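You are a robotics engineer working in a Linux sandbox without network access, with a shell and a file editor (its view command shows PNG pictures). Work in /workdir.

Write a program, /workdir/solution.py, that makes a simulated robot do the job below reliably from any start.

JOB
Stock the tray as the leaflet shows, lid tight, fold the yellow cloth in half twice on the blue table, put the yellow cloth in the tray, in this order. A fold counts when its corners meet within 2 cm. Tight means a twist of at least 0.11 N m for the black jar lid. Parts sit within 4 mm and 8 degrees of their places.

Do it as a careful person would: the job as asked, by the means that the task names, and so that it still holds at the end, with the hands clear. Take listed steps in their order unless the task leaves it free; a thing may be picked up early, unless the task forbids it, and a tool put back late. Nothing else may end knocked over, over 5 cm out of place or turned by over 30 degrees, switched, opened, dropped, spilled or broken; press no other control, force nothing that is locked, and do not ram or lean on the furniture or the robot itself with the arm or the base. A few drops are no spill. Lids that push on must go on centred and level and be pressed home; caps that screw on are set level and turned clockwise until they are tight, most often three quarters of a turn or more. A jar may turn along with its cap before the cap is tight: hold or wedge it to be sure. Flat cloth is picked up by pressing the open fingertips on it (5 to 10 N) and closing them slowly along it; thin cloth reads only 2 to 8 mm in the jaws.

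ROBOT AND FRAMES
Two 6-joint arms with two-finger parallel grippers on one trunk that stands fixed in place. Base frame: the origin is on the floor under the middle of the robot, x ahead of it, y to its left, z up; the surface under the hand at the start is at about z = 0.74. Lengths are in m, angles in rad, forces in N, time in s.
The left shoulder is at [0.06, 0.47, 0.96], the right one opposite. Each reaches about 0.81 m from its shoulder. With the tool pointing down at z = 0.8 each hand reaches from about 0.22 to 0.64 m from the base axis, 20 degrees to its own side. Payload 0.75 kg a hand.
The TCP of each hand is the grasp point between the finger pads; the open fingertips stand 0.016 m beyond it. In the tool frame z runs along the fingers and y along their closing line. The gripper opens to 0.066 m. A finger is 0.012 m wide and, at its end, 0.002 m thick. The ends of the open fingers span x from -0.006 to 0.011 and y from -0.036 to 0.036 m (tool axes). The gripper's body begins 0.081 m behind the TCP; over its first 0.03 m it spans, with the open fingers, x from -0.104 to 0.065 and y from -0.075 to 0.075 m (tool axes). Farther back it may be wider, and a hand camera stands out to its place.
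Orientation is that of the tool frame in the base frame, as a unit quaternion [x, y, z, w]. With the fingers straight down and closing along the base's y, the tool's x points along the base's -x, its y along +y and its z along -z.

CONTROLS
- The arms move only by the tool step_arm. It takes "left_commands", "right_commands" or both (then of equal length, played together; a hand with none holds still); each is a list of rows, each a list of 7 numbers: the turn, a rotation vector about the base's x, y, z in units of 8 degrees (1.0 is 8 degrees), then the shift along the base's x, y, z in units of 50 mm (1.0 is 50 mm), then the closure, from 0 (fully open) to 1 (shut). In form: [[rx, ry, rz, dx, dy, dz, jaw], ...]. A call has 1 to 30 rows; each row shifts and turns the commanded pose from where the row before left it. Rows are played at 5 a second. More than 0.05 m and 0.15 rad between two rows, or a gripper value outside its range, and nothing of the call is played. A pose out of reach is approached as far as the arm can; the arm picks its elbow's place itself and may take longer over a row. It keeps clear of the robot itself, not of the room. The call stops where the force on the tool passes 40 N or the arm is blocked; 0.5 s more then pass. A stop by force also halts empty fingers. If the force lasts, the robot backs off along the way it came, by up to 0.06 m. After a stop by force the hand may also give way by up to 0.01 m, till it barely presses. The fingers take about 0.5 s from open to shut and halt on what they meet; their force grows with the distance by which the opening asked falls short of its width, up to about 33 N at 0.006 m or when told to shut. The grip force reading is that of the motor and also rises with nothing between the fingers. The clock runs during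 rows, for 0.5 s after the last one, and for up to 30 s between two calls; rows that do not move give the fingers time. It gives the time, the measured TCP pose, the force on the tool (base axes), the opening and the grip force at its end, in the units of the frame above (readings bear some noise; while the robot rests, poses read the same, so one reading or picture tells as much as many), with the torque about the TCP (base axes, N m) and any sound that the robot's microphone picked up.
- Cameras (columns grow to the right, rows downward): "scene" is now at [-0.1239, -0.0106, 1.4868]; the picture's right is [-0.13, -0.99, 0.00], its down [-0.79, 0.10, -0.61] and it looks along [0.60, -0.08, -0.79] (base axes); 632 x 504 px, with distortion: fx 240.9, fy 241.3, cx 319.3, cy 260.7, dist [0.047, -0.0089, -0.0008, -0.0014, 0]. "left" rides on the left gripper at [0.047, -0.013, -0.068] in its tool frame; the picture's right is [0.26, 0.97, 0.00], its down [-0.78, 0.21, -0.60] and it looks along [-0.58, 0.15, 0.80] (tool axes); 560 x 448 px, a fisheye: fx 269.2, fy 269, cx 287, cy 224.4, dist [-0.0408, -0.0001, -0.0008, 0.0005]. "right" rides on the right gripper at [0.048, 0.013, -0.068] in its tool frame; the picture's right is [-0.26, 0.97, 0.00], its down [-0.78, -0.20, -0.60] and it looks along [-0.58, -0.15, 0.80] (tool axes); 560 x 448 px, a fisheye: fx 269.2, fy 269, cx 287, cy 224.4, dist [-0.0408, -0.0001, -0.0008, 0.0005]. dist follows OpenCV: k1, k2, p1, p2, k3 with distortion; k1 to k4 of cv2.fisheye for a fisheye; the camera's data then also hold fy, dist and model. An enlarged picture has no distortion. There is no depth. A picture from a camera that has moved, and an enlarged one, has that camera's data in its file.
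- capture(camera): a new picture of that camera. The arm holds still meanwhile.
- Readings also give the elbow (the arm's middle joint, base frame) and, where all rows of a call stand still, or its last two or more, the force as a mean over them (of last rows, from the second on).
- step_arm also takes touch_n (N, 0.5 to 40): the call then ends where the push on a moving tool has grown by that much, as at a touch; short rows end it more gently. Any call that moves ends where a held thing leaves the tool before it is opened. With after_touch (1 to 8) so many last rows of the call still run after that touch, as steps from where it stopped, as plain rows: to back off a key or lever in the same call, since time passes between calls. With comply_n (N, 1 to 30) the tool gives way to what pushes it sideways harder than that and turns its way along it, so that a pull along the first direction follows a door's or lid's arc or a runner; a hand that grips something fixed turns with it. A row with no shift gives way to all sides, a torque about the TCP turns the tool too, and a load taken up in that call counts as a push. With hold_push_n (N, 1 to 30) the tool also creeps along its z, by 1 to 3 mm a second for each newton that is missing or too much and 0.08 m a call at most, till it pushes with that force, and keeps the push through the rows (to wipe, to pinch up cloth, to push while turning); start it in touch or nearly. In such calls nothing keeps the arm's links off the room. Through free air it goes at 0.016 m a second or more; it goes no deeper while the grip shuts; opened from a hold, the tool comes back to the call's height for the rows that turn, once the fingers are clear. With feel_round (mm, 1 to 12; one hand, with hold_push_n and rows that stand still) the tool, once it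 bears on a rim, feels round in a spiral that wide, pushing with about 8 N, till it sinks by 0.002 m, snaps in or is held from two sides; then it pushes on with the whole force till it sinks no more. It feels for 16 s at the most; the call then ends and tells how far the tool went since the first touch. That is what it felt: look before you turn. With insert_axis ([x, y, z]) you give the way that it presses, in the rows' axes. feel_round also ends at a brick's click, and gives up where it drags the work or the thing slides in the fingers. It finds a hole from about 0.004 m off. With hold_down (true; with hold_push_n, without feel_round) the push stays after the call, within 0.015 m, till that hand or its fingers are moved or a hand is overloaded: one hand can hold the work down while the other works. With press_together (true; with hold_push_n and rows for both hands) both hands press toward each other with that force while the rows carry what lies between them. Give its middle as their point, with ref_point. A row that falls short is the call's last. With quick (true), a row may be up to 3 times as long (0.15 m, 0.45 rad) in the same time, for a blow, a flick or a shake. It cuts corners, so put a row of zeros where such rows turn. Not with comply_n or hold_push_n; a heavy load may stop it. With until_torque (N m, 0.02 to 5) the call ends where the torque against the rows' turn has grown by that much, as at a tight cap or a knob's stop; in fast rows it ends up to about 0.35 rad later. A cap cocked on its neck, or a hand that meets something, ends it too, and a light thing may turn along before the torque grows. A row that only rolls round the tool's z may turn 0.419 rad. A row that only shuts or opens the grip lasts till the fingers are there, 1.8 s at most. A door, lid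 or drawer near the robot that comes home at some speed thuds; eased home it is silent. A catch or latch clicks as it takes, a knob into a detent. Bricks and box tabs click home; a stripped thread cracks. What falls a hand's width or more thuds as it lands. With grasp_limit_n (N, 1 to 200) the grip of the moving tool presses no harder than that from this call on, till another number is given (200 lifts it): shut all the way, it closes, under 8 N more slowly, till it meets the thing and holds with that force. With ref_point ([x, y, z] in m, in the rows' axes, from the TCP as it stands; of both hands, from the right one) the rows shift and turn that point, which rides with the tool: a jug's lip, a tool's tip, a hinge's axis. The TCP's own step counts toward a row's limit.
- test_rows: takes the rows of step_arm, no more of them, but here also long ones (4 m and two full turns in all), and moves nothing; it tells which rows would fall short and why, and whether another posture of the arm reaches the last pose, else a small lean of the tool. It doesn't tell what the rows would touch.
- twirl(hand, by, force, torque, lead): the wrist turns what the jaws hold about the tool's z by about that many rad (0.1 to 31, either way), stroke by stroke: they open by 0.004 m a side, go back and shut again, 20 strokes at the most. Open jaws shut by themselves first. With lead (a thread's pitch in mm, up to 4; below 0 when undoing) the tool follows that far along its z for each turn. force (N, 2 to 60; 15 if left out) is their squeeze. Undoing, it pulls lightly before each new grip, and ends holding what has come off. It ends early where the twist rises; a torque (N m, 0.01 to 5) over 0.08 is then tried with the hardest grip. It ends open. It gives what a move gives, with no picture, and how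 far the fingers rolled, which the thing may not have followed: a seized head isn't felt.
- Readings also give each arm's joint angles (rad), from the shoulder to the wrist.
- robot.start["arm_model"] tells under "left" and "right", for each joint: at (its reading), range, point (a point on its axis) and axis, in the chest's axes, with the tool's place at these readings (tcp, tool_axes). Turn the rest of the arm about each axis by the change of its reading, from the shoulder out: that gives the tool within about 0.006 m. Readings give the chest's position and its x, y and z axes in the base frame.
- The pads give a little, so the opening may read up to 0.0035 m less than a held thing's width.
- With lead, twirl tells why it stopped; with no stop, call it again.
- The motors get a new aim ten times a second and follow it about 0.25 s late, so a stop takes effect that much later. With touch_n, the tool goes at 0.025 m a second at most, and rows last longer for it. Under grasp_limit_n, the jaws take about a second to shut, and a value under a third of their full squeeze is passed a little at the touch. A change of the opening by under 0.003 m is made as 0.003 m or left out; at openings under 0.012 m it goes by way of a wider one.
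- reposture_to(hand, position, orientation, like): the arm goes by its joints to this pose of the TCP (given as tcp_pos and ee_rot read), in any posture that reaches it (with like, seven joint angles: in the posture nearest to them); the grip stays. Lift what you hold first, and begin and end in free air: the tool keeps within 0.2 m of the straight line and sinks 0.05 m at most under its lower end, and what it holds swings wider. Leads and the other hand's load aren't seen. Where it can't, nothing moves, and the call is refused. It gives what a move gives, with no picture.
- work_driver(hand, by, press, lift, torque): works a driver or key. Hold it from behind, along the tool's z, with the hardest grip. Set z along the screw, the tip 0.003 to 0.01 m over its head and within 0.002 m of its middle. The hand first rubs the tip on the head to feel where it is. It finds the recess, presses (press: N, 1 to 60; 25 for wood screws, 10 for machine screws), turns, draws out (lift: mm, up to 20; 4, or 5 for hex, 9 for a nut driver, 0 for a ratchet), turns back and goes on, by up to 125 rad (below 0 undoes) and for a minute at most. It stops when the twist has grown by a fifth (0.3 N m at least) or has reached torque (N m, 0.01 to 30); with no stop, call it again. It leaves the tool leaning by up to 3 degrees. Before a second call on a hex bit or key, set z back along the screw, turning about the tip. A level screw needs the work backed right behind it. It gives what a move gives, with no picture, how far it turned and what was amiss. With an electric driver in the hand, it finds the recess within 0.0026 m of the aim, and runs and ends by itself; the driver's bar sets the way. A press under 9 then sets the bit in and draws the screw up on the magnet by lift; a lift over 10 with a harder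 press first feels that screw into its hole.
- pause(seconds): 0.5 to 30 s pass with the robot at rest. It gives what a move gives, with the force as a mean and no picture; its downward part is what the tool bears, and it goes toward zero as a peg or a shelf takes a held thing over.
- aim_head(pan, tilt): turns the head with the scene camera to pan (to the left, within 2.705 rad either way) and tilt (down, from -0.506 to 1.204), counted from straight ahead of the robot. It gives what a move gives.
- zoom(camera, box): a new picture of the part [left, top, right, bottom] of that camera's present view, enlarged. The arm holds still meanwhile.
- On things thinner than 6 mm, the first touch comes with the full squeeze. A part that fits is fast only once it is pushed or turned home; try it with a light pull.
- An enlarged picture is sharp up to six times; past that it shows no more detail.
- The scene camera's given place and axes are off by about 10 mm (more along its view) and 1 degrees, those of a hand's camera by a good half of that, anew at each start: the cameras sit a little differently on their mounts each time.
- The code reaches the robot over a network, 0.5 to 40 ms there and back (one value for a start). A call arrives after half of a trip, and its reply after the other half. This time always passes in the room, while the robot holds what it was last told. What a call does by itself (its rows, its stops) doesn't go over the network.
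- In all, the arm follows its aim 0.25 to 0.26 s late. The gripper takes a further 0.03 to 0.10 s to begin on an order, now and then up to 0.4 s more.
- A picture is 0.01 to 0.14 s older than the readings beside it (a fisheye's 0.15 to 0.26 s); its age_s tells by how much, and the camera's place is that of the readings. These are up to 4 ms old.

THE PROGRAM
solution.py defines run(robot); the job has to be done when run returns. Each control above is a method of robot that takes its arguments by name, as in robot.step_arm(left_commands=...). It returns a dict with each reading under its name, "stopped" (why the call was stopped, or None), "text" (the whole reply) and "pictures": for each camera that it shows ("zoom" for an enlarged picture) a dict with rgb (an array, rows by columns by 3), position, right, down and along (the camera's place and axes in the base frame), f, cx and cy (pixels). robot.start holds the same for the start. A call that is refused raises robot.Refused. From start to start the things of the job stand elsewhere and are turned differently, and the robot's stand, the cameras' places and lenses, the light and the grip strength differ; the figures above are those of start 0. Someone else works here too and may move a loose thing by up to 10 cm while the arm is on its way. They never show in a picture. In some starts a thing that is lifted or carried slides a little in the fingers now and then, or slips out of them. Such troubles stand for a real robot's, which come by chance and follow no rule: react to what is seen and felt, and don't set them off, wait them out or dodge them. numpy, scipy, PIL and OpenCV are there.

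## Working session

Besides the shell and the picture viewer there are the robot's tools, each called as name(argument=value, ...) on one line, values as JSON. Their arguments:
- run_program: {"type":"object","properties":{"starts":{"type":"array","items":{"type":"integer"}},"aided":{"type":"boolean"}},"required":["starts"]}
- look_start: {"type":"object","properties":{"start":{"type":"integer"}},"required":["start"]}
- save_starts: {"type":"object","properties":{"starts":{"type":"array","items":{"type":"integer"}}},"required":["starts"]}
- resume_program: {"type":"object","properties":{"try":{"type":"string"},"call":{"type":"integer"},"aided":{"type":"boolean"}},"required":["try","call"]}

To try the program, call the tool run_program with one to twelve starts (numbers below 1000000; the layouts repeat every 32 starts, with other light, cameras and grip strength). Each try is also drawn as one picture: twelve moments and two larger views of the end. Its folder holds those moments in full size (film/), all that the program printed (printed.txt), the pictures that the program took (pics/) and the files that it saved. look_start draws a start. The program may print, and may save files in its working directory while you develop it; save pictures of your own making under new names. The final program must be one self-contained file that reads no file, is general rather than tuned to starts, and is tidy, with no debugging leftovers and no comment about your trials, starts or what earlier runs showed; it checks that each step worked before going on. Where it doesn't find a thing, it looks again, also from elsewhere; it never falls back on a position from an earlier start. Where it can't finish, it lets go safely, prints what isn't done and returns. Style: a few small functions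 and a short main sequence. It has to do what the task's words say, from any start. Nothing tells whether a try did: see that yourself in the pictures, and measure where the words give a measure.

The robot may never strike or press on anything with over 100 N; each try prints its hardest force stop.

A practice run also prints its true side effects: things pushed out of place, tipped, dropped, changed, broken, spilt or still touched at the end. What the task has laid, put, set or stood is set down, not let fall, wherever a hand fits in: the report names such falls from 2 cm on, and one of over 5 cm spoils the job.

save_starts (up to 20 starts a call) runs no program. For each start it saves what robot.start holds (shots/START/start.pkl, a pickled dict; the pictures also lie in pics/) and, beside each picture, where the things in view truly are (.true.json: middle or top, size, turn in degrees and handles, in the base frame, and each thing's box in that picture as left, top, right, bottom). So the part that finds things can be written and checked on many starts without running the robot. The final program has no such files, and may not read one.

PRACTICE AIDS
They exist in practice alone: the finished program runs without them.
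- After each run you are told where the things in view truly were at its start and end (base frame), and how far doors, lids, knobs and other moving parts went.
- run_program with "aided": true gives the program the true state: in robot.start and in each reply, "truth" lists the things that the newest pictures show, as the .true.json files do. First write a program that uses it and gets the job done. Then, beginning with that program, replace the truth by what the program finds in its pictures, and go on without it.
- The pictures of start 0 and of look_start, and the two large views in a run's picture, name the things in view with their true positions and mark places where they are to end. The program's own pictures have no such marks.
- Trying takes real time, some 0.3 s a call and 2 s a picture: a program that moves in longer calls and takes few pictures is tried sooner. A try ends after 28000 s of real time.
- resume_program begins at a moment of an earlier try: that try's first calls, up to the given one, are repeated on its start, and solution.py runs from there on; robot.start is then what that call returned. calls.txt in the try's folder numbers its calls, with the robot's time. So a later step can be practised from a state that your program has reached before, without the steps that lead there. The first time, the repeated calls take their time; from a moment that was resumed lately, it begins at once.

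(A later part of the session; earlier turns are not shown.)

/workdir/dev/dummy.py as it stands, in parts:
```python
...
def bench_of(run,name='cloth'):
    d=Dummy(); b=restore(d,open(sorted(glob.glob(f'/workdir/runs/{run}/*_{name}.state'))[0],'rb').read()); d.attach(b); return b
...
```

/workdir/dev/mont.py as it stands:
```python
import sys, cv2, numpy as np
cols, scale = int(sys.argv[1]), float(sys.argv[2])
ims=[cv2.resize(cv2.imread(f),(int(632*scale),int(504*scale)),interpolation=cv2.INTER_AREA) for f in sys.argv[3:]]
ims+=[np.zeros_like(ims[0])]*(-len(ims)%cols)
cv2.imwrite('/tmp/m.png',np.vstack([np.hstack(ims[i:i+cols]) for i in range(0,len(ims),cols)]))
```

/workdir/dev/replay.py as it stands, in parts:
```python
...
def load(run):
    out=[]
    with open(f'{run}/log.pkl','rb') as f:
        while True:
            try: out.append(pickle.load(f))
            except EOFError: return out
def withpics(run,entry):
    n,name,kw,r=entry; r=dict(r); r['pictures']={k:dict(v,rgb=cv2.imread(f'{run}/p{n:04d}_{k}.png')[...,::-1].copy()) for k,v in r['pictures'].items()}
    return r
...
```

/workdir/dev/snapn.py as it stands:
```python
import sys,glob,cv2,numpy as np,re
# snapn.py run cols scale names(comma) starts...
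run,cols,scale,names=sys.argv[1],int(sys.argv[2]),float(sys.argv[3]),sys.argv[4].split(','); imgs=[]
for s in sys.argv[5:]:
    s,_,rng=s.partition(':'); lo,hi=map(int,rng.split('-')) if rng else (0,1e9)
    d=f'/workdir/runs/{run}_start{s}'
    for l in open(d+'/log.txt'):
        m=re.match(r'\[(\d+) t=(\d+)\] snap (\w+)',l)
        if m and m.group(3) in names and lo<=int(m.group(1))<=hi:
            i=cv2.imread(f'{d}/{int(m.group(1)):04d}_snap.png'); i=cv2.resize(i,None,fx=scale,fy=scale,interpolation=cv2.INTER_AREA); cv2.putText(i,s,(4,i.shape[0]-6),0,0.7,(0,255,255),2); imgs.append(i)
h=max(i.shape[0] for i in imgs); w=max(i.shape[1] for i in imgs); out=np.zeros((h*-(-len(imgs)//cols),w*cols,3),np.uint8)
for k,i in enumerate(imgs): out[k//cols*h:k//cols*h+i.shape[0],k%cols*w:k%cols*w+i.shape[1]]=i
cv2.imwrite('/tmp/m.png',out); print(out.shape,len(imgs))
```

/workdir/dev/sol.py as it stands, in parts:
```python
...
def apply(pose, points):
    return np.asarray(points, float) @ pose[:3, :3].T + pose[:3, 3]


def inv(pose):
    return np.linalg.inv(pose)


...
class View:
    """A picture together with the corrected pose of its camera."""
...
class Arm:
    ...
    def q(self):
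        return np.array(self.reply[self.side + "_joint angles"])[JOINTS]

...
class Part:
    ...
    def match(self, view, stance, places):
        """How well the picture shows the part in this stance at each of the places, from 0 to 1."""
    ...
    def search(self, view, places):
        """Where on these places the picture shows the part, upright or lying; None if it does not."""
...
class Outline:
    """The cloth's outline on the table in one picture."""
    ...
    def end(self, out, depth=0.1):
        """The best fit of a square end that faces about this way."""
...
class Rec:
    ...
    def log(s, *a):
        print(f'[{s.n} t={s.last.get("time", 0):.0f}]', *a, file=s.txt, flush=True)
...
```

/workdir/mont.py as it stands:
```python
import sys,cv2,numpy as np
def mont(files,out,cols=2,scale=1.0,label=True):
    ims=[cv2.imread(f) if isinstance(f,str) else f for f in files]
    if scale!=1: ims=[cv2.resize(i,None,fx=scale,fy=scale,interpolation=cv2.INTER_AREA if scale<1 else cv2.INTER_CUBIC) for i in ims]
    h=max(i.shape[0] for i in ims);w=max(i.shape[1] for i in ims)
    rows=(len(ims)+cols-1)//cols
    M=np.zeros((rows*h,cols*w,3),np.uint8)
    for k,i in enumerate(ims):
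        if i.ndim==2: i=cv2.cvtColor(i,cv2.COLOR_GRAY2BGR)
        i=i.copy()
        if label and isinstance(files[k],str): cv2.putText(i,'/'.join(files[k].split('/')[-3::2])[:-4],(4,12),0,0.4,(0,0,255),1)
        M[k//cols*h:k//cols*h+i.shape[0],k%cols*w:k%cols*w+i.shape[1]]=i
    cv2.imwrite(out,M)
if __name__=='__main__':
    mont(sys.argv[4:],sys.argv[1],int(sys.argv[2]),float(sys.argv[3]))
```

```bash
cd /workdir; ls -l exp; head -c 2500 exp/fold1.py; echo ------; head -c 2500 exp/fold2.py; echo -----; grep -n "def \|\"\"\"" dev/old85.txt | head -60
```

```text
total 76
-rw-r--r-- 1 agent agent 1146 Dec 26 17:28 cal.py
-rw-r--r-- 1 agent agent 1680 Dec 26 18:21 cloth1.py
-rw-r--r-- 1 agent agent  578 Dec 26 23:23 cloth2.py
-rw-r--r-- 1 agent agent  855 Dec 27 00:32 cloth3.py
-rw-r--r-- 1 agent agent  884 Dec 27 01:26 cloth4.py
-rw-r--r-- 1 agent agent 5527 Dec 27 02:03 cloth5.py
-rw-r--r-- 1 agent agent 1603 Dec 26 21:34 crease.py
-rw-r--r-- 1 agent agent  835 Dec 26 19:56 fold1.py
-rw-r--r-- 1 agent agent  101 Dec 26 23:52 fold2.py
-rw-r--r-- 1 agent agent 2735 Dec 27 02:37 fold3.py
-rw-r--r-- 1 agent agent  299 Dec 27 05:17 full.py
-rw-r--r-- 1 agent agent 1500 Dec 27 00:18 gentle.py
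-rw-r--r-- 1 agent agent 1049 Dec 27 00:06 iron.py
-rw-r--r-- 1 agent agent 2161 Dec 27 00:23 lay.py
-rw-r--r-- 1 agent agent 2706 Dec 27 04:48 lid.py
-rw-r--r-- 1 agent agent 1096 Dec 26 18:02 stock.py
-rw-r--r-- 1 agent agent  432 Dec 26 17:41 survey.py
-rw-r--r-- 1 agent agent  506 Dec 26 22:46 twopress.py
def ends(b):
    o=see_cloth(b); hands=[level(fingertips(a)) for a in b.arms]
    side=unit(hands[0]-hands[1]); back=unit(np.cross(UP,side))
    for _ in range(2):
        cs=[o.points[(o.points@(back+s*side)).argmax()] for s in (1,-1)]
        side=unit(cs[0]-cs[1]); back=np.cross(UP,side)
    mid=(cs[0]+cs[1])/2; mid=mid+back*np.percentile((o.points[length(o.points-mid)<0.1]-mid)@back,50)
    trace('ends',cs,mid)
    return [Spot(mid+s*side*SIDE/2,unit(back+s*side)) for s in (1,-1)]
def run(robot):
    b=resumed(robot); t0=time.time()
    try:
        fold_back(b,{a:upright(a) for a in b.arms},ends(b)); checkpoint(b,'fold1'); trace(truth('yellow cloth'))
        second_fold(b); checkpoint(b,'fold2'); stow(b); b.park(); snap(b,'end'); trace(truth('yellow cloth'))
    except Trouble as e: print(e)
    print(t0,time.time())
------
VARIANT={'limit':4000}
def run(robot):
    b=resumed(robot)
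    o=see_cloth(b,2); o=second_fold(b,o)
-----
8:def fingertips(arm):
12:def level(point, height=0.0):
16:def reaching(arm, point, turn):
17:    """Tool pose with this turn and the fingertips at the point, tilted outward as far as the reach needs."""
23:def upright(arm, turn=0.0):
24:    """The hand's turn when it is set straight down by the shortest way, and then turned by some degrees."""
30:def guide(paths, turns, speed=0.2):
31:    """Take the fingertips of one or both hands through these points."""
35:def pinch_pose(bench, arm, spot, layers=1):
36:    """Cost and tool pose of the best way to close the fingers over the rim, the outer one on the table."""
51:def pinch(bench, arm, spot, layers=1):
52:    """Pinch the cloth up at a spot, if the hand's camera finds that too; gives where the inner finger was set."""
78:def holding(*arms):
82:def release(*arms):
88:def by_ease(bench, arm, costs):
89:    """The spots of these (cost, spot) pairs that the hand can reach, the best first."""
94:def shake_out(bench, outline):
95:    """Lift the cloth by a tip with the left hand, let it hang, and draw it out on the table, keeping hold."""
108:def aside(bench):
109:    """How much farther from the tray than needed the cloth is worked, to be in the middle between the arms."""
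113:def partners(bench, outline):
114:    """Spots for the right hand, the best first, when the left one holds a corner."""
126:def free_edge(bench, outline):
127:    """Two neighbouring corners that lie flat where the left and the right hand can take them, if there are such."""
138:def lay_out(bench, apart, margin, depth=0.297):
139:    """Stretch the cloth between the hands, let it hang and draw it over the table's near edge onto the table."""
153:def set_down(bench):
154:    """Lower both hands, as far as there is room for them, and open the right one."""
162:def trailing_corners(bench):
163:    """The two free corners, left and right, if the cloth lies flat and square behind the hands."""
177:def fold_back(bench, turns, corners):
178:    """Bring the held corners onto the free ones and let go there."""
186:def first_fold(bench):
187:    """Open the cloth out step by step until the hands have it by one edge, and fold it by that."""
222:def second_fold(bench):
240:def stow(bench):
```

```bash
cd /workdir; python3 dev/mont.py 4 0.75 runs/041_start1{28,29,30,32,34,35,37,41}/*_laid.png; python3 - <<'E'
import pickle
f=open('/workdir/runs/041_start134/log.pkl','rb')
last=None
while True:
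    try: n,name,kw,q=pickle.load(f)
    except EOFError: break
    for t in q.get('truth',None) or []:
        if t['name']=='yellow cloth': last=t
print(last)
E
```

```text
{'name': 'yellow cloth', 'centre': [0.414, -0.282, 0.752], 'corners': [[0.33, -0.209, 0.751], [0.339, -0.363, 0.755], [0.487, -0.36, 0.753], [0.49, -0.208, 0.763]], 'top_z': 0.774, 'own_corners': [[0.49, -0.208, 0.763], [0.487, -0.209, 0.747], [0.482, -0.206, 0.764], [0.486, -0.209, 0.762]], 'lies_open': 0.25}
```

View /tmp/m.png

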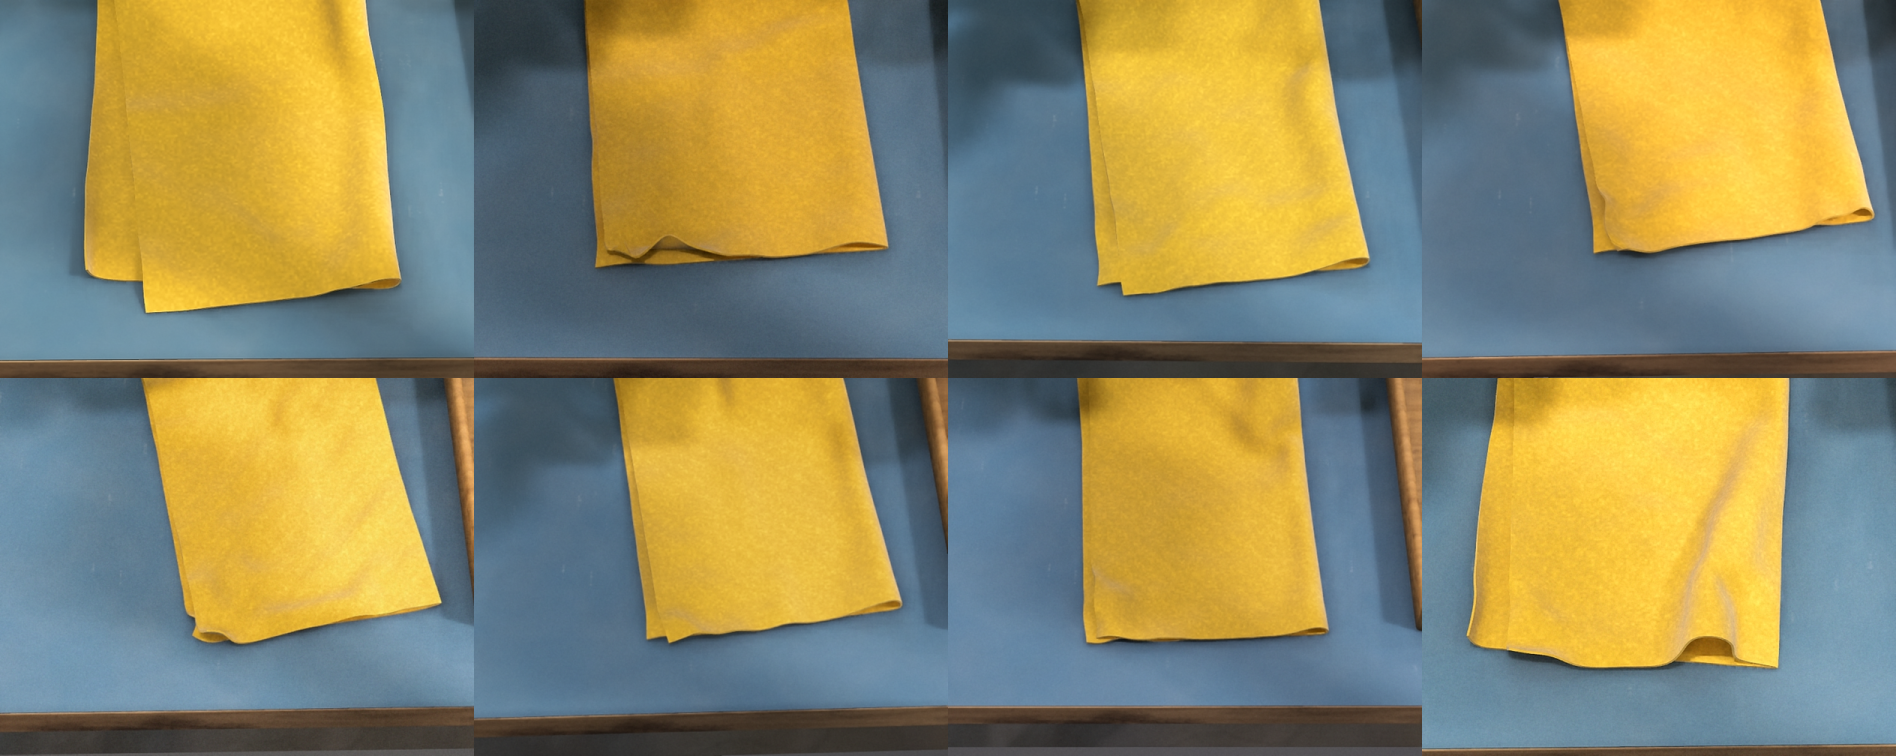

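```bash
cd /workdir; cat > dev/held3.py <<'E'
import sys,glob,re,numpy as np
from numpy import array
np.set_printoptions(precision=0,suppress=True,linewidth=200)
for run in sys.argv[1:]:
  for d in sorted(glob.glob(f'/workdir/runs/{run}_*'),key=lambda s:int(re.search(r'start(\d+)',s).group(1))):
    S={}
    for l in open(d+'/log.txt'):
        m=re.match(r'\[(\d+) t=(\d+)\] snap (\w+) \((\[\[.*?\]\]), ([\d.]+)\) \[.*?\] (\[.*\])',l)
        if '] trailing 2' in l: tr=l.split('] ',1)[1].strip()
        if not m: continue
        S[m.group(3)]=(np.array(eval(m.group(4)))*1000,{s:(p*1000,w) for s,p,w in eval(m.group(6))})
        if m.group(3)=='fold2':
            c,h=S['lay']; near=np.argsort(-c[:,2])[:2]; far=np.argsort(-c[:,2])[2:]
            g,hg=S['gathered']; ch,hh=S['held']; c2,_=S['fold2']; t,_=S['turned']
            print(d[-3:],tr)
            print('    gathered',*(g[near]-hg['left'][0]),'| lay',*(c[near]-h['left'][0]),'| held',*(ch[near]-hh['left'][0]),'| out',*(c2[near]-hh['left'][0]),'| far',*(c2[far]-hh['left'][0]),'moved',(c2[far]-c[far]).mean(0), 'tipz',hh['left'][0][2]-740, 'inner',(hg['left'][0]-t[near].mean(0))[:2])
E
python3 dev/held3.py 041; python3 dev/snapn.py 041 4 0.75 held 128:630-700 129:560-700 130:700-800 132:500-600 134:700-800 135:570-700 137:660-800 141:520-600
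```

```text
128 trailing 2 0.166 0.022 -176 [-0.01  0.  ] [ 0.2738 -0.0158  0.744 ]
    gathered [ 1. 28. 16.] [-13.  24.   3.] | lay [-1. 25. 20.] [-9. 27.  4.] | held [-3. 24. 21.] [-5. 28.  3.] | out [-12.  19.   9.] [ -6.  31. -16.] | far [ 17.  37. -12.] [ -4.  -2. -16.] moved [-0.  3. -3.] tipz 17.0 inner [ 43. -26.]
129 trailing 2 0.157 0.002 -176 [0.015 0.021] [ 0.2988 -0.0272  0.744 ]
    gathered [-18.  28.  -5.] [-17.  29.  -8.] | lay [-12.  26. -12.] [ -3.  29. -15.] | held [-15.  24.  -8.] [ -5.  30. -13.] | out [-15.  36.  -4.] [ -8.  35. -11.] | far [-18.  14.  -6.] [-26.  28. -16.] moved [-0.  2. -2.] tipz 17.0 inner [ 38. -30.]
130 trailing 2 0.158 0.008 -173 [-0.006  0.006] [ 0.2809 -0.041   0.744 ]
    gathered [-1. 32.  4.] [-6. 28.  2.] | lay [ 7. 32.  5.] [ 3. 28. -1.] | held [-3. 34.  3.] [-6. 27. -1.] | out [-11.  33.  -5.] [-11.  29.  -9.] | far [ -9.  13. -16.] [ -2.  30. -16.] moved [-1.  0. -0.] tipz 17.0 inner [ 44. -29.]
132 trailing 2 0.156 0.004 -172 [0.017 0.03 ] [ 0.3077 -0.0533  0.744 ]
    gathered [-8. 27. -5.] [-6. 26. -7.] | lay [-2. 25. -7.] [  2.  26. -10.] | held [-7. 24. -5.] [-5. 26. -9.] | out [-15.  24.  -7.] [-12.  25. -10.] | far [-23.  12. -15.] [-22.  26. -15.] moved [ 3.  1. -2.] tipz 16.0 inner [ 39. -22.]
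134 trailing 2 0.157 0.007 -170 [0.002 0.02 ] [ 0.2966 -0.0607  0.744 ]
    gathered [-6. 23.  2.] [-5. 27. -2.] | lay [-8. 21.  3.] [-1. 28.  1.] | held [-9. 22.  2.] [-7. 28.  1.] | out [-13.  19.   0.] [-13.  24.   1.] | far [-12.  18.  -2.] [ -2.  25. -13.] moved [ 4.  4. -3.] tipz 14.0 inner [ 36. -17.]
135 trailing 2 0.157 0.004 -172 [0.012 0.028] [ 0.3031 -0.0518  0.744 ]
    gathered [-10.  22.  -1.] [-9. 22. -8.] | lay [-13.  19.   0.] [-11.  16. -10.] | held [-15.  21.  -7.] [-11.  21. -10.] | out [-15.  25.  -8.] [-12.  24. -12.] | far [-32.  11. -12.] [-28.  24. -14.] moved [ 1.  1. -0.] tipz 16.0 inner [ 54. -19.]
137 trailing 2 0.157 0.003 -177 [0.006 0.008] [ 0.2889 -0.0233  0.744 ]
    gathered [-5. 15.  4.] [-7. 15. -6.] | lay [-3. 12.  8.] [-2. 14. -2.] | held [-4. 11.  9.] [-4. 13. -1.] | out [-12.  10.   0.] [-6. 16. -8.] | far [-20.  20. -12.] [-20.  26. -12.] moved [-2.  3.  0.] tipz 16.0 inner [ 40. -11.]
141 trailing 2 0.155 0.008 177 [0.009 0.007] [0.2887 0.0079 0.744 ]
    gathered [ 4. 23. 13.] [-10.  16.   3.] | lay [ 5. 16. 16.] [-10.   7.   1.] | held [ 7. 20. 16.] [-7. 18.  2.] | out [-9. 31.  7.] [-11.  24. -11.] | far [-24.   3.  -4.] [-15.  30. -10.] moved [ 0.  4. -2.] tipz 16.0 inner [ 22. -24.]
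(756, 1896, 3) 8
```

View /tmp/m.png

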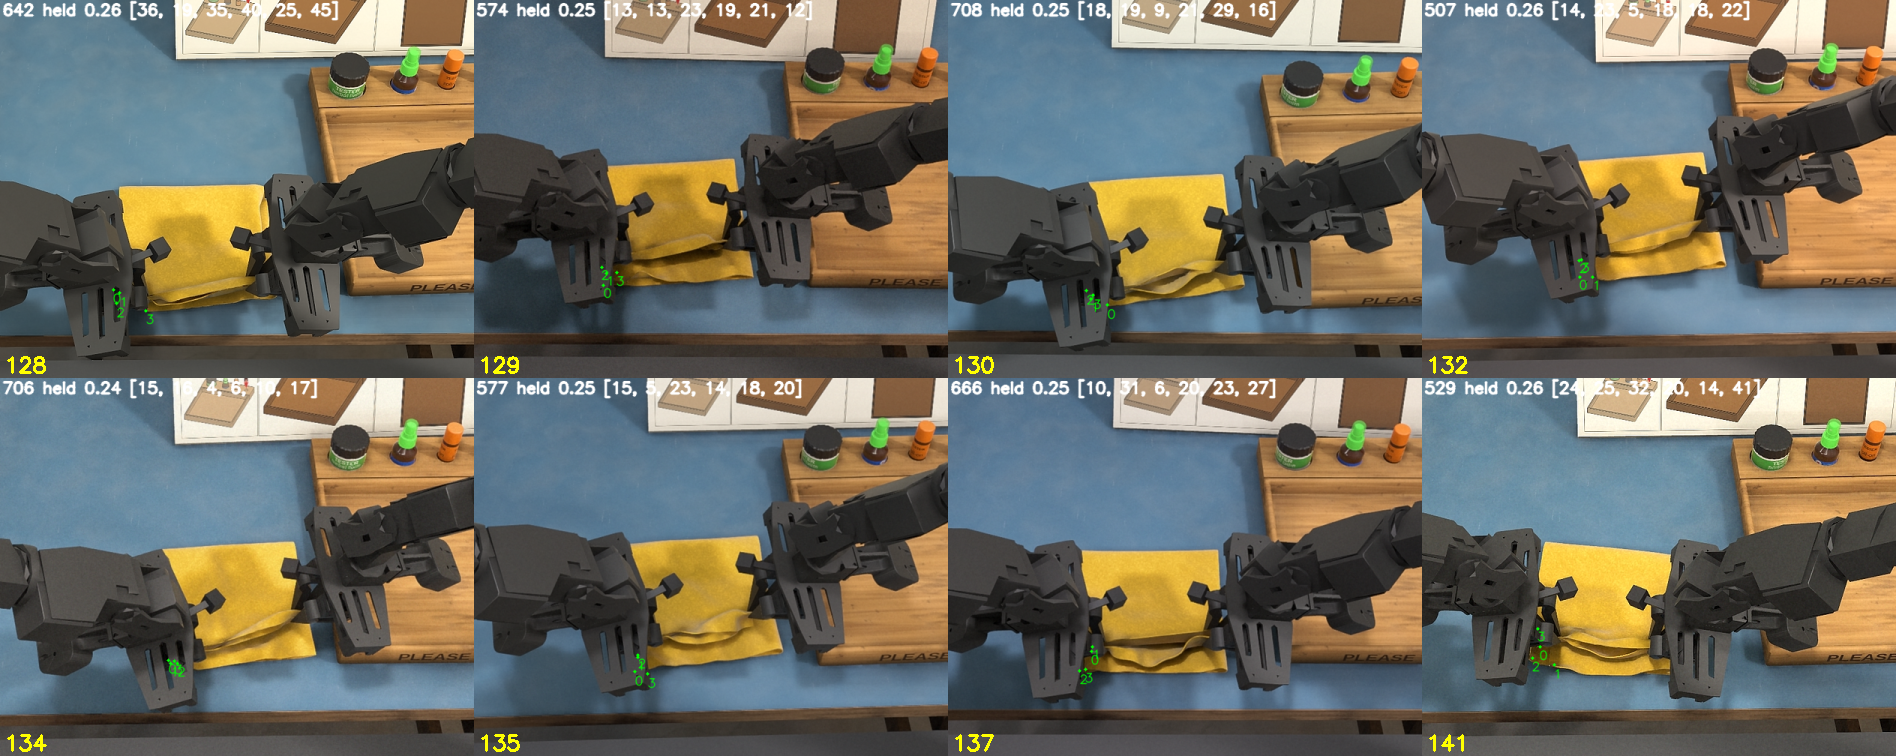

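```bash
cd /workdir; cat dev/replay.py dev/dummy.py; cat src/20_view.py | sed -n 1,95p
```

```text
import sys; sys.path.insert(0,'/workdir/dev')
import numpy as np, pickle, cv2, glob, os
import sol
from sol import *
def load(run):
    out=[]
    with open(f'{run}/log.pkl','rb') as f:
        while True:
            try: out.append(pickle.load(f))
            except EOFError: return out
def withpics(run,entry):
    n,name,kw,r=entry; r=dict(r); r['pictures']={k:dict(v,rgb=cv2.imread(f'{run}/p{n:04d}_{k}.png')[...,::-1].copy()) for k,v in r['pictures'].items()}
    return r
class Replay:
    """gives back the logged replies in order, whatever is asked"""
    class Refused(Exception): pass
    def __init__(s,run):
        s.run=run; s.log=load(run); s.start=withpics(run,s.log[0]); s.n=0
    def __getattr__(s,name):
        def call(**kw):
            while True:
                s.n+=1
                if s.log[s.n][1]==name or name=='step_arm': break
            if s.log[s.n][1]!=name: s.n-=1; return s.last
            r=withpics(s.run,s.log[s.n])
            if name=='step_arm':
                while s.log[s.n+1][1]=='step_arm' and False: s.n+=1
                s.last=r
            return r
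        return call
def truths(log):
    t={}
    for n,name,kw,r in log:
        for x in r.get('truth') or []: t[x['name']]=x
    return t
def dots(view,pts,col=(255,0,0),scale=2,img=None):
    if img is None: img=cv2.resize(np.uint8(view.rgb),None,fx=scale,fy=scale,interpolation=cv2.INTER_CUBIC)
    for u in (view.project(pts).reshape(-1,2)+0.5)*scale-0.5:
        if abs(u).max()<1e4: cv2.circle(img,(int(u[0]*16),int(u[1]*16)),16,col,-1,cv2.LINE_AA,4)
    return img
def save(name,*imgs,cols=None):
    cols=cols or len(imgs); h=max(i.shape[0] for i in imgs); w=max(i.shape[1] for i in imgs); rows=-(-len(imgs)//cols)
    out=np.zeros((h*rows,w*cols,3),np.uint8)
    for k,i in enumerate(imgs):
        i=np.uint8(np.clip(i,0,255)); i=i if i.ndim==3 else np.dstack([i]*3)
        out[k//cols*h:k//cols*h+i.shape[0],k%cols*w:k%cols*w+i.shape[1]]=i
    cv2.imwrite(name,out[...,::-1])
def hand_views(run,side,arm,upto=10**9):
    log=load(run); out=[]; last=log[0][3]
    for e in log[1:]:
        if e[0]>upto: break
        if e[1]=='step_arm': last=e[3]
        if e[1] in('capture','zoom') and e[2]['camera']==side:
            arm.reply=last; p=list(withpics(run,e)['pictures'].values())[0]
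            v=View(p,arm.camera_correction(arm.q,arm.error),arm.pose,arm.width); v.q=arm.q; v.n=e[0]; out.append(v)
    return out
def recal(run,upto=44):
    rb=Replay(run); b=Bench(rb)
    rb.n=[e[0] for e in rb.log if e[1]=='aim_head'][0]-1
    b.find_tray()
    views=[(a,v) for a in b.arms for v in hand_views(run,a.side,a,upto)[:6]]
    b.fit(views); b.views=views
    return b
"""kinematic stand-in for smoke tests of the motion code"""
import sys; sys.path.insert(0,'/workdir/dev')
from replay import *
class Dummy:
    class Refused(Exception): pass
    def __init__(s): s.log=[]
    def attach(s,b): s.b=b; s.cmd={a:a.chain(a.q)[0] for a in b.arms}; s.reply={**b.left.reply,**{k:v for k,v in b.right.reply.items() if k.startswith('right')}}; s.off={a:inv(a.chain(a.q)[0])@a.read_pose(a.reply) for a in b.arms}
    def step_arm(s,left_commands=None,right_commands=None,**kw):
        r=dict(s.reply); r['stopped']=None
        for a,rows in zip(s.b.arms,(left_commands,right_commands)):
            if rows is None: continue
            assert 0<len(rows)<=30
            q=np.array(r[a.side+'_joint angles'])[JOINTS]
            for row in rows:
                assert length(np.array(row[3:6]))<=1.001 and length(np.array(row[:3]))*8<=8.6, row
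                s.cmd[a]=nudged(s.cmd[a],np.r_[np.array(row[3:6])*0.05,np.radians(8)*np.array(row[:3])])
                e=a.error; a.error=0*e; q,ok=a.joints_for(s.cmd[a],q); a.error=e
                s.log.append((a.side,a.pose_at(q),q,ok))
            p=a.chain(q)[0]@s.off[a]; full=np.zeros(7); full[JOINTS]=q
            r[a.side+'_joint angles']=full; r[a.side+'_tcp_pos']=p[:3,3]; r[a.side+'_ee_rot']=Rotation.from_matrix(p[:3,:3]).as_quat(); r[a.side+'_grip_width']=max(OPEN*(1-rows[-1][6]),0.003)
        s.reply=r; return r
def bench_of(run,name='cloth'):
    d=Dummy(); b=restore(d,open(sorted(glob.glob(f'/workdir/runs/{run}/*_{name}.state'))[0],'rb').read()); d.attach(b); return b
def box(centre,dx,dy,layers):
    o=Outline.__new__(Outline); c=np.array([(1,1),(-1,1),(-1,-1),(1,-1),(1,1)])*[dx/2,dy/2]+centre[:2]
    p=np.concatenate([np.linspace(a,b,int(length(b-a)*1000),endpoint=False) for a,b in zip(c,c[1:])])
    o.points=np.c_[p,np.full(len(p),TABLE+THICK*layers)]; o.free=np.ones(len(p),bool); o.layers=layers; o.centre=o.points.mean(0); o.share=dx*dy/SIDE**2; return o
def summary(b,label):
    log=b.robot.log; things=b.obstacles()
    for side,a in zip(('left','right'),b.arms):
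        l=[x for x in log if x[0]==side]
        if l: print(f'   {label} {side} rows {len(l)} ik {all(x[3] for x in l)} stretch {max(a.stretch(x[1]) for x in l):.3f} limits {min(min((x[2]-a.limits[:,0]).min(),(a.limits[:,1]-x[2]).min()) for x in l):.2f} q4 {min(x[2][4] for x in l):.2f} clear {min(clearance(x[1],0.03,things) for x in l):.3f}')
    b.robot.log=[]
if __name__=='__main__':
    def fake_pinch(bench,arm,pick,most=1):
        if pick.cost==np.inf: print('   NO PICK',arm.side); return False
        bench.travel(arm,arm.within_reach(pick.pose@frame((0,0,-0.09)))); arm.move(pick.pose); arm.grip(0); arm.rise(0.008); return True
    sol.pinch=fake_pinch; sol.TILT[1]=int(os.environ.get("TILT",40)); sol.VARIANT["lay"]={1:sol.TILT[1],2:36}
    for run in ('039_start67','039_start69','039_start87','039_start82'):
        b=bench_of(run); b.heap=b.heap[:0]; print(run,b.desk[:3,3],b.spot(0,0)); b.look=lambda *a:type('V',(),{'rgb':0})
        sol.cloth_truth=lambda *a:None
        def see(bench,layers=1):
            if holding(b.left):
                h=between(b)[:3,3]; see.last=h[:2]-(0.24,0); return box(h-(0.14,0,0),0.2,SIDE/layers,layers)
            return box(see.last+(0.08,0),0.16,SIDE*2/layers,layers)
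        sol.see_cloth=see
        flat=box(b.spot(0.22,0.22),SIDE,SIDE,1); sol.spread=lambda bench:free_edge(bench,flat)
        o=first_fold(b); summary(b,'fold1')
        turn_strip(b,o); summary(b,'turn')
        o=second_fold(b,box(b.spot(0.185,aside(b,0.085,0.2)),SIDE,0.16,2)); summary(b,'fold2')
        stow(b,o); summary(b,'stow')
        lid=b.parts[1]; poses=stroke(b,b.right,lid); b.travel(b.right,poses[0]); b.robot.log=[]; print('   stroke',len(poses),turn_lid(b.right,lid,len(poses)-1,0.5)); summary(b,'lid')
# ---------------------------------------------------------------- pictures

COLOURS = {"table": (90, 130, 165), "white": (190, 203, 198), "balm": (220, 240, 125), "green": (67, 135, 93),
           "lime": (95, 215, 102), "brown": (56, 53, 55), "label": (38, 87, 170), "orange": (190, 114, 67),
           "wood": (92, 61, 48), "black": (51, 55, 58), "cloth": (205, 180, 75)}


def stated_pose(picture):
    pose = frame(picture["position"])
    axes = np.array([picture["right"], picture["down"], picture["along"]]).T
    pose[:3, :3] = Rotation.from_matrix(axes).as_matrix()
    return pose


class View:
    """A picture together with the corrected pose of its camera."""

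    def __init__(self, picture, correction, hand=None, width=0.0):
        self.picture, self.hand, self.width = picture, hand, width
        self.rgb = np.asarray(picture["rgb"], np.float32)
        self.smooth = blur(self.rgb, 0.9)
        self.pose = correction @ stated_pose(picture)
        self.eye, self.maps = self.pose[:3, 3], {}

    @cached_property
    def plain(self):
        """The picture in a standard light, going by the colour that the blue table shows."""
        pixels = self.project(plane_grid((0.3, -0.4), (0.7, 0.45), 0.005, TABLE))
        rgb = sample(self.smooth, pixels)[self.contains(pixels)]
        blueness = rgb[:, 2] / (rgb[:, 0] + 10)
        table = rgb[blueness > max(0.85 * np.percentile(np.r_[blueness, 0], 90), 1)]
        return np.float32(self.smooth * COLOURS["table"] / np.median(table, 0)) if len(table) > 30 else self.smooth

    def likeness(self, name):
        """How much each pixel looks like a colour, from 0 to 1."""
        if name not in self.maps:
            have, want = self.plain + 15, np.add(COLOURS[name], 15)
            tint = length(have / have.sum(-1, keepdims=True) - want / want.sum())
            shade = np.log(have.sum(-1) / want.sum())
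            self.maps[name] = np.float32(np.exp(-(tint / 0.08) ** 2 - (shade / 0.8) ** 2))
        return self.maps[name]

    def project(self, points):
        p = self.picture
        x, y, z = np.moveaxis((np.asarray(points, float) - self.eye) @ self.pose[:3, :3], -1, 0)
        k = p.get("dist")
        if p.get("model") == "fisheye":
            r = np.hypot(x, y) + 1e-12
            angle = np.arctan2(r, z)
            scale = angle * np.polyval([k[3], k[2], k[1], k[0], 1], angle ** 2) / r
            a, b = x * scale, y * scale
        else:
            a, b = x / np.maximum(z, 1e-3), y / np.maximum(z, 1e-3)
            if k is not None:
                r2 = np.minimum(a * a + b * b, 3.0)
                scale = np.polyval([k[4], k[1], k[0], 1], r2)
                a, b = (a * scale + 2 * k[2] * a * b + k[3] * (r2 + 2 * a * a),
                        b * scale + 2 * k[3] * a * b + k[2] * (r2 + 2 * b * b))
        return np.stack([p["cx"] + p["f"] * a, p["cy"] + p.get("fy", p["f"]) * b], -1)

    def contains(self, pixels):
        size = np.array(self.rgb.shape[1::-1])
        inside = np.all((pixels > 2) & (pixels < size - 3), axis=-1)
        if self.picture.get("model") == "fisheye":
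            inside &= length(pixels - size / 2) < 0.49 * size[0]
        return inside

    def hidden(self, points):
        """Which of these points lie behind the fingers of the hand that goes with this view."""
        if self.hand is None:
            return np.zeros(np.shape(points)[:-1], bool)
        points, eye = apply(inv(self.hand), points), apply(inv(self.hand), self.eye)
        ray = unit(points - eye)[..., None, :]
        near = np.maximum(-ray @ eye - 0.075, 0.03)
        steps = np.minimum(near + np.arange(0, 0.11, 0.004), length(points - eye)[..., None])
        return hand_distance(eye + ray * steps[..., None], self.width).min(-1) < 0.0015


def sample(image, pixels):
    """Bilinear values of an image at an array of pixel positions."""
    count = pixels[..., 0].size
    flat = np.zeros((-count % 1024 + count, 2), np.float32)
    flat[:count] = pixels.reshape(-1, 2)
    values = cv2.remap(image, flat.reshape(-1, 1024, 2), None, cv2.INTER_LINEAR, borderMode=cv2.BORDER_REPLICATE)
    return values.reshape(len(flat), -1)[:count].reshape(pixels.shape[:-1] + image.shape[2:])


def blur(image, sigma):
    return cv2.GaussianBlur(np.asarray(image, np.float32), (0, 0), sigma)


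def largest(mask):
    """The largest patch of a mask, without specks and threads."""
    count, labels, stats, _ = cv2.connectedComponentsWithStats(cv2.morphologyEx(np.uint8(mask), cv2.MORPH_OPEN, np.ones((3, 3))))
    return np.uint8(labels == 1 + stats[1:, cv2.CC_STAT_AREA].argmax() if count > 1 else labels)
```

```bash
cd /workdir; cat > dev/ends.py <<'E'
"""fitted end corners vs outline corners vs truth, for the trailing end of fold 1 and the far end of the strip"""
import sys,re; sys.path.insert(0,'/workdir/dev')
from dummy import *
np.set_printoptions(precision=0,suppress=True,linewidth=200)
def cases(run,name):
    log=load(run); b=bench_of(run.split('/')[-1]); strip=False
    for l in open(run+'/log.txt'):
        m=re.match(r'\[(\d+) t=(\d+)\] snap (\w+) \((\[\[.*?\]\]), ([\d.]+)\)',l)
        if not m: continue
        if m.group(3)=='spread': strip=False
        if m.group(3)=='turned': strip=True
        if m.group(3)==name and (name!='lay' or not strip):
            n=int(m.group(1)); e=[e for e in log if e[0]==n-1][0]
            if e[1]!='zoom': continue
            yield b,View(withpics(run,e)['pictures']['zoom'],b.correction),np.array(eval(m.group(4))),n
if __name__=='__main__':
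  A=[];imgs=[]
  for run in sorted(glob.glob('/workdir/runs/041_*')+glob.glob('/workdir/runs/039_*')):
    if not glob.glob(run+'/*_cloth.state'): continue
    for b,v,c,n in cases(run,'lay'):
        o=Outline(b,v); end=o.end(-b.desk[:3,0]); free=c[np.argsort(c[:,2])[:2]]; free=free[np.argsort(free[:,1])]
        loc=apply(inv(end.pose),o.points); row=[]
        for s,t in zip((1,-1),free):
            t=apply(inv(end.pose),t); fit=np.array([0,s*end.width/2]); ex=loc[(loc[:,0]+s*loc[:,1]).argmax()][:2]
            row+=[*((t[:2]-fit)*[1,s]),*((t[:2]-ex)*[1,s]),t[2]]
        A.append(row); print(run[-12:],n,np.array(row)*1000,round(end.width,3),round(end.flaw,3))
  A=np.array(A)*1000; np.set_printoptions(precision=1); print(np.median(A,0),A.std(0))
E
python3 dev/ends.py
```

```text
/039_start66 625 [-11. -16.  -6.  -2.  14.  -1.  -3.   0.  -2.   1.] 0.313 0.014
/039_start67 585 [ 1. -0.  3.  1. -1.  5. -5.  8.  2. -1.] 0.313 0.007
/039_start69 525 [-9. -1.  3.  0. 10. -5. -8. 10. -6. 10.] 0.317 0.013
/039_start76 545 [-11.   0.  -8.  -0.   0. -16.  -4.  -2.  -4.  14.] 0.316 0.011
/039_start82 460 [ -0.   1.   1.   3.   5.  -2. -15.   3.  -4.  -1.] 0.317 0.011
/039_start83 662 [ -3.  -2.  -0.  -1.   3. -12. -13.   6.  -9.  20.] 0.313 0.018
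/039_start85 418 [-2. -9.  7.  1.  6.  3. -3.  7. -2.  3.] 0.316 0.013
/039_start91 452 [ -9.  -4.  -2.   1.   4. -12.  -3.  -1.  -1.   3.] 0.313 0.01
041_start128 576 [-5. -4. -2. -0. -1. -2. -1.  2.  1.  4.] 0.316 0.005
041_start129 509 [ -1. -10.  -1.  -2.   1. -14.  -6. -10.  -1.  -1.] 0.31 0.007
041_start130 642 [-5. -2. -1.  3.  5. -2. -1. -1.  1.  1.] 0.316 0.006
041_start132 441 [ -8.   1.  -4.   1.   1. -12.  -7.  -1.  -6.   7.] 0.314 0.008
041_start134 640 [ -9.   0.  -3.   4.   2.  -3. -10.  -1.  -1.  -1.] 0.315 0.009
041_start135 511 [ 4. -1.  5.  1. -1. -4. -4.  7. -3.  7.] 0.316 0.009
041_start137 600 [ -1.  -6.  -1.   2.  -1. -10.  -8.   7.  -6.  13.] 0.316 0.015
041_start141 463 [ -3.   4.   0.   4.  -1.  -6. -17.   1.  -6.  -1.] 0.316 0.013
[-4.1 -1.3 -1.   1.   1.5 -4.4 -5.4  1.5 -2.5  3. ] [4.3 4.8 3.7 1.8 4.2 6.1 4.7 4.9 2.9 6.2]
```

```bash
cd /workdir; grep -E "\] (loaded|unloaded|twist|press)" runs/041_start151/log.txt | cut -c1-200 | head -24; echo; grep -E "\] (unloaded|twist)" runs/041_start133/log.txt | cut -c1-190 | head -30; cat exp/lid.py
```

```text
[192 t=204] loaded [13.9  9.4 13.8]
[193 t=205] press right [ 0.6155 -0.1868  0.7898] [-10.   -3.8  -0.5] [-0.01, -0.28, -0.07] 0.0 stopped in row 1 (right hand): the held thing left the tool; the comma
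[197 t=208] twist 0 0.0 66.0 161.0 0.804 [0.494, -0.233] -89.0
[211 t=219] loaded [-1.   1.8 13.1]
[212 t=222] press right [ 0.5955 -0.1714  0.7876] [-1.5 -1.   0.2] [-0.02, -0.21, 0.01] 0.0 stopped in row 8 (right hand): the held thing left the tool; the comma
[216 t=225] twist 96 0.0 27.0 106.0 0.804 [0.497, -0.23] -91.0
[229 t=237] loaded [-10.3  -3.1  13.7]
[230 t=240] press right [ 0.5992 -0.1686  0.7874] [7.3 4.6 2.4] [-0.22, 0.28, 0.03] 0.0 stopped in row 9 (right hand): the held thing left the tool; the comma
[234 t=243] twist 192 0.0 -14.0 62.0 0.804 [0.501, -0.228] -91.0
[246 t=254] loaded [18.2  7.1  1.9]
[247 t=256] press right [ 0.6032 -0.1849  0.7876] [12.   3.7  8.5] [-0.11, 0.26, -0.01] 0.0 
[248 t=259] press right [ 0.5912 -0.1705  0.7876] [ -5.4 -11.9  18.9] [0.22, -0.19, 0.04] 0.0 
[249 t=259] unloaded 12 23 14 [-0.01, 0.04] slid [-27.4   9.3   0.6] back [-13.4  28.9   1.2] [-9.9 -6.7  2.5]
[253 t=263] twist 296 0.02 -12.0 42.0 0.803 [0.497, -0.216] -90.0
[276 t=288] loaded [3.1 1.2 2.6]
[277 t=290] press right [ 0.6007 -0.1645  0.7875] [-0.1 -3.3 19. ] [-0.14, 0.27, -0.01] 0.0 
[278 t=292] press right [ 0.5934 -0.1542  0.7873] [ -9.2 -14.4  20.6] [0.16, -0.39, 0.07] 0.0 
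[279 t=292] unloaded 11 22 14 [-0.01, 0.07] slid [-12.1   5.7  -0.2] back [-8.2 20.6  0.9] [-10.5  -9.    3.4]
[283 t=296] twist 392 0.03 -57.0 -10.0 0.803 [0.503, -0.201] -89.0
[295 t=310] loaded [7.5 3.3 1.2]
[296 t=312] press right [ 0.6038 -0.1515  0.7874] [-5.5 -7.8 21.8] [0.09, -0.1, 0.06] 0.0 
[297 t=314] press right [ 0.6027 -0.1462  0.7879] [ -6.6 -15.2  23.1] [-0.13, -0.31, 0.15] 0.0 
[298 t=315] unloaded 13 29 14 [0.06, 0.15] slid [-9.6 -4.3  0.3] back [-14.   27.5   0.6] [-5.5 -5.4  3.4]
[302 t=319] twist 480 0.1 -88.0 -44.0 0.803 [0.511, -0.172] -86.0

[139 t=157] unloaded 11 15 14.1 [0.01, 0.19] slid [-7.6  4.3 -8.1] back [0.3 1.2 0.8] [-8.8 -7.3  1.3]
[143 t=161] twist 0 0.1 48.0 170.0 0.803 [0.448, -0.183] -90.0
[159 t=178] unloaded 11 14 14.15 [0.03, 0.09] slid [ -5.6   1.6 -10.2] back [-0.   0.8  0.8] [-3.6 -2.6  1.5]
[163 t=182] twist 88 0.06 48.0 90.0 0.803 [0.448, -0.183] -90.0
[180 t=199] unloaded 11 14 14.0 [0.04, 0.06] slid [-5.2  4.5 -5.5] back [0.5 0.7 0.1] [1.7 0.4 7.1]
[184 t=203] twist 176 0.05 48.0 3.0 0.802 [0.448, -0.183] -90.0
[201 t=220] unloaded 11 14 14.05 [0.03, 0.09] slid [-5.3  2.4 -6.1] back [0.3 0.6 0.3] [-14.6 -13.2   1.6]
[205 t=224] twist 264 0.06 47.0 -85.0 0.801 [0.448, -0.183] -90.0
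[220 t=241] unloaded 11 15 14.05 [0.0, 0.06] slid [-5.9  5.7 -5.2] back [-0.2  1.1  0.4] [-2.4 -1.6  3. ]
[224 t=245] twist 352 0.03 47.0 -174.0 0.801 [0.447, -0.185] -90.0
[240 t=262] unloaded 11 15 14.15 [0.02, 0.1] slid [-2.9  0.6 -2.4] back [-0.5  1.7  0.5] [-4.2 -3.6  2. ]
[244 t=266] twist 440 0.06 45.0 96.0 0.8 [0.444, -0.188] -91.0
[261 t=284] unloaded 12 14 14 [0.11, 0.17] slid [-11.9   5.4 -14.6] back [0.7 0.9 0.9] [-8.8 -6.6  0.7]
[265 t=289] twist 528 0.14 11.0 9.0 0.799 [0.444, -0.188] -91.0
[282 t=308] unloaded 13 14 14.05 [0.16, 0.2] slid [-4.7  2.7 -7.4] back [0.1 0.9 0.4] [-13.8 -11.3   1.3]
[286 t=311] twist 624 0.18 -89.0 -91.0 0.799 [0.444, -0.189] -91.0
[304 t=331] twist 728 0.0 -146.0 -150.0 0.799 [0.45, -0.184] -92.0
[323 t=351] twist 832 0.0 128.0 123.0 0.799 [0.454, -0.182] -94.0
[343 t=373] twist 936 0.0 89.0 84.0 0.799 [0.46, -0.177] -95.0
[361 t=395] twist 1024 0.0 83.0 77.0 0.799 [0.473, -0.158] -93.0
[386 t=425] unloaded 11 29 22.400000000000002 [0.02, 0.19] slid [ -9.9 -10.9   0.6] back [0.2 0.9 0.3] [ 8.3  8.1 -0.2]
[390 t=429] twist 1128 0.1 61.0 55.0 0.799 [0.49, -0.143] -91.0
[417 t=462] twist 1216 0.0 64.0 56.0 0.799 [0.495, -0.144] -91.0
[434 t=479] unloaded 7 32 22.32 [0.09] slid [-14.7  12.5   0.7] back [-0.5 18.8  3.8] [-7.6 -5.7  2.2]
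[438 t=483] twist 1272 0.09 71.0 63.0 0.799 [0.498, -0.142] -91.0
[453 t=500] unloaded 7 31 22.080000000000002 [0.08] slid [-7.   1.2 -0.8] back [-2.7 19.4  3.6] [-10.5 -10.4   3.7]
[457 t=504] twist 1328 0.08 59.0 50.0 0.799 [0.503, -0.107] -90.0
VARIANT={'limit':950}
def stroke(bench, arm, lid, height, width):
    things, best = bench.obstacles(lid), []
    for lean in (0, 8, 16, 24, 32):
        poses = []
        for heading in range(170, -180, -10):
            toe = TIPS + (np.clip(lean / 800, 0, 0.007), 0, 0)
            pose = tool(apply(lid.pose, UP * height), heading, lean) @ frame(-toe if height > 0.01 else -TIPS * [0, 0, 1])
            fits = arm.strain(pose) < np.inf and clearance(pose, width, things) > 0.002
            poses = poses + [pose] if fits else []
            best = max(best, poses, key=len)
        if len(best) > 9:
            break
    return best[max(len(best) // 2 - 9, 0):][:19]
def state(b,name,arm,start):
    tw=np.array(arm.reply['right_ft_torque']); b.look(apply(b.tray.pose,(0.06,0.04,0.03)),0.12); j,l,t=truth('white tester jar'),truth('black jar lid'),truth('wooden tray')
    trace('S',name,'twist',round(tw[2],2),round(-tw@arm.pose[:3,2],2),'F',arm.force,'moved',np.round(1000*(fingertips(arm)-start),1),'w',arm.width,'jar',j['yaw'],'lid',l['yaw'],l['centre'][2],'tray',t['centre'][:2],t['yaw'])
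def tighten(bench, lid):
    arm, turned = bench.right, 0
    palm = VARIANT['palm']
    while turned < 950:
        poses = stroke(bench, arm, lid, 0.016 if palm else 0.007, 0.03 if palm else OPEN)
        ok = approach(bench, arm, lid, poses[0], 0.03) if palm else take(bench, arm, lid, poses[0]) is not None
        turned += 10 * len(poses) - 10
        if not ok:
            trace('missed'); arm.move(raised(arm.pose,0.04)); bench.park(); bench.track_tray(); continue
        force = palm or 0.5*arm.reply['right_grip_force']
        start=fingertips(arm); trace('stroke',len(poses),round(np.degrees(np.arccos(-poses[0][2,2]))),force)
        arm.press(force); state(bench,'pressed',arm,start)
        axis = frame(lid.pose[:3, 3])
        count=int((len(poses)-1)*10/8)
        turns = [axis @ frame(turn=np.radians(-(len(poses)-1)*10*k/count) * UP) @ inv(axis) @ arm.pose for k in range(1, count+1)]
        rows=arm.rows(turns, [1] * len(turns))
        st=arm.press(force, rows)
        state(bench,'turned '+(st or '')[:30],arm,start)
        sunk=fingertips(arm)[2]
        arm.ease()
        if palm: arm.rise(0.02)
        else: let_go(arm, lid)
        lid.pose[2,3]=seat(bench,lid)[2,3]-0.005*min(turned/540,1)
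def run(robot):
    robot=Rec(robot); b=Bench(robot); set_up(b)
    k=int(abs(robot.start['right_tcp_pos'][0])*1e4+abs(robot.start['left_tcp_pos'][1])*1e4)%3
    VARIANT['palm']=(0,16,24)[k]; trace('variant',VARIANT)
    for part in b.parts[:2]: stock(b,part)
    checkpoint(b,'lid'); tighten(b,b.parts[1]); b.park(); b.look(apply(b.tray.pose,(0.06,0.04,0.03)),0.12); report()
```

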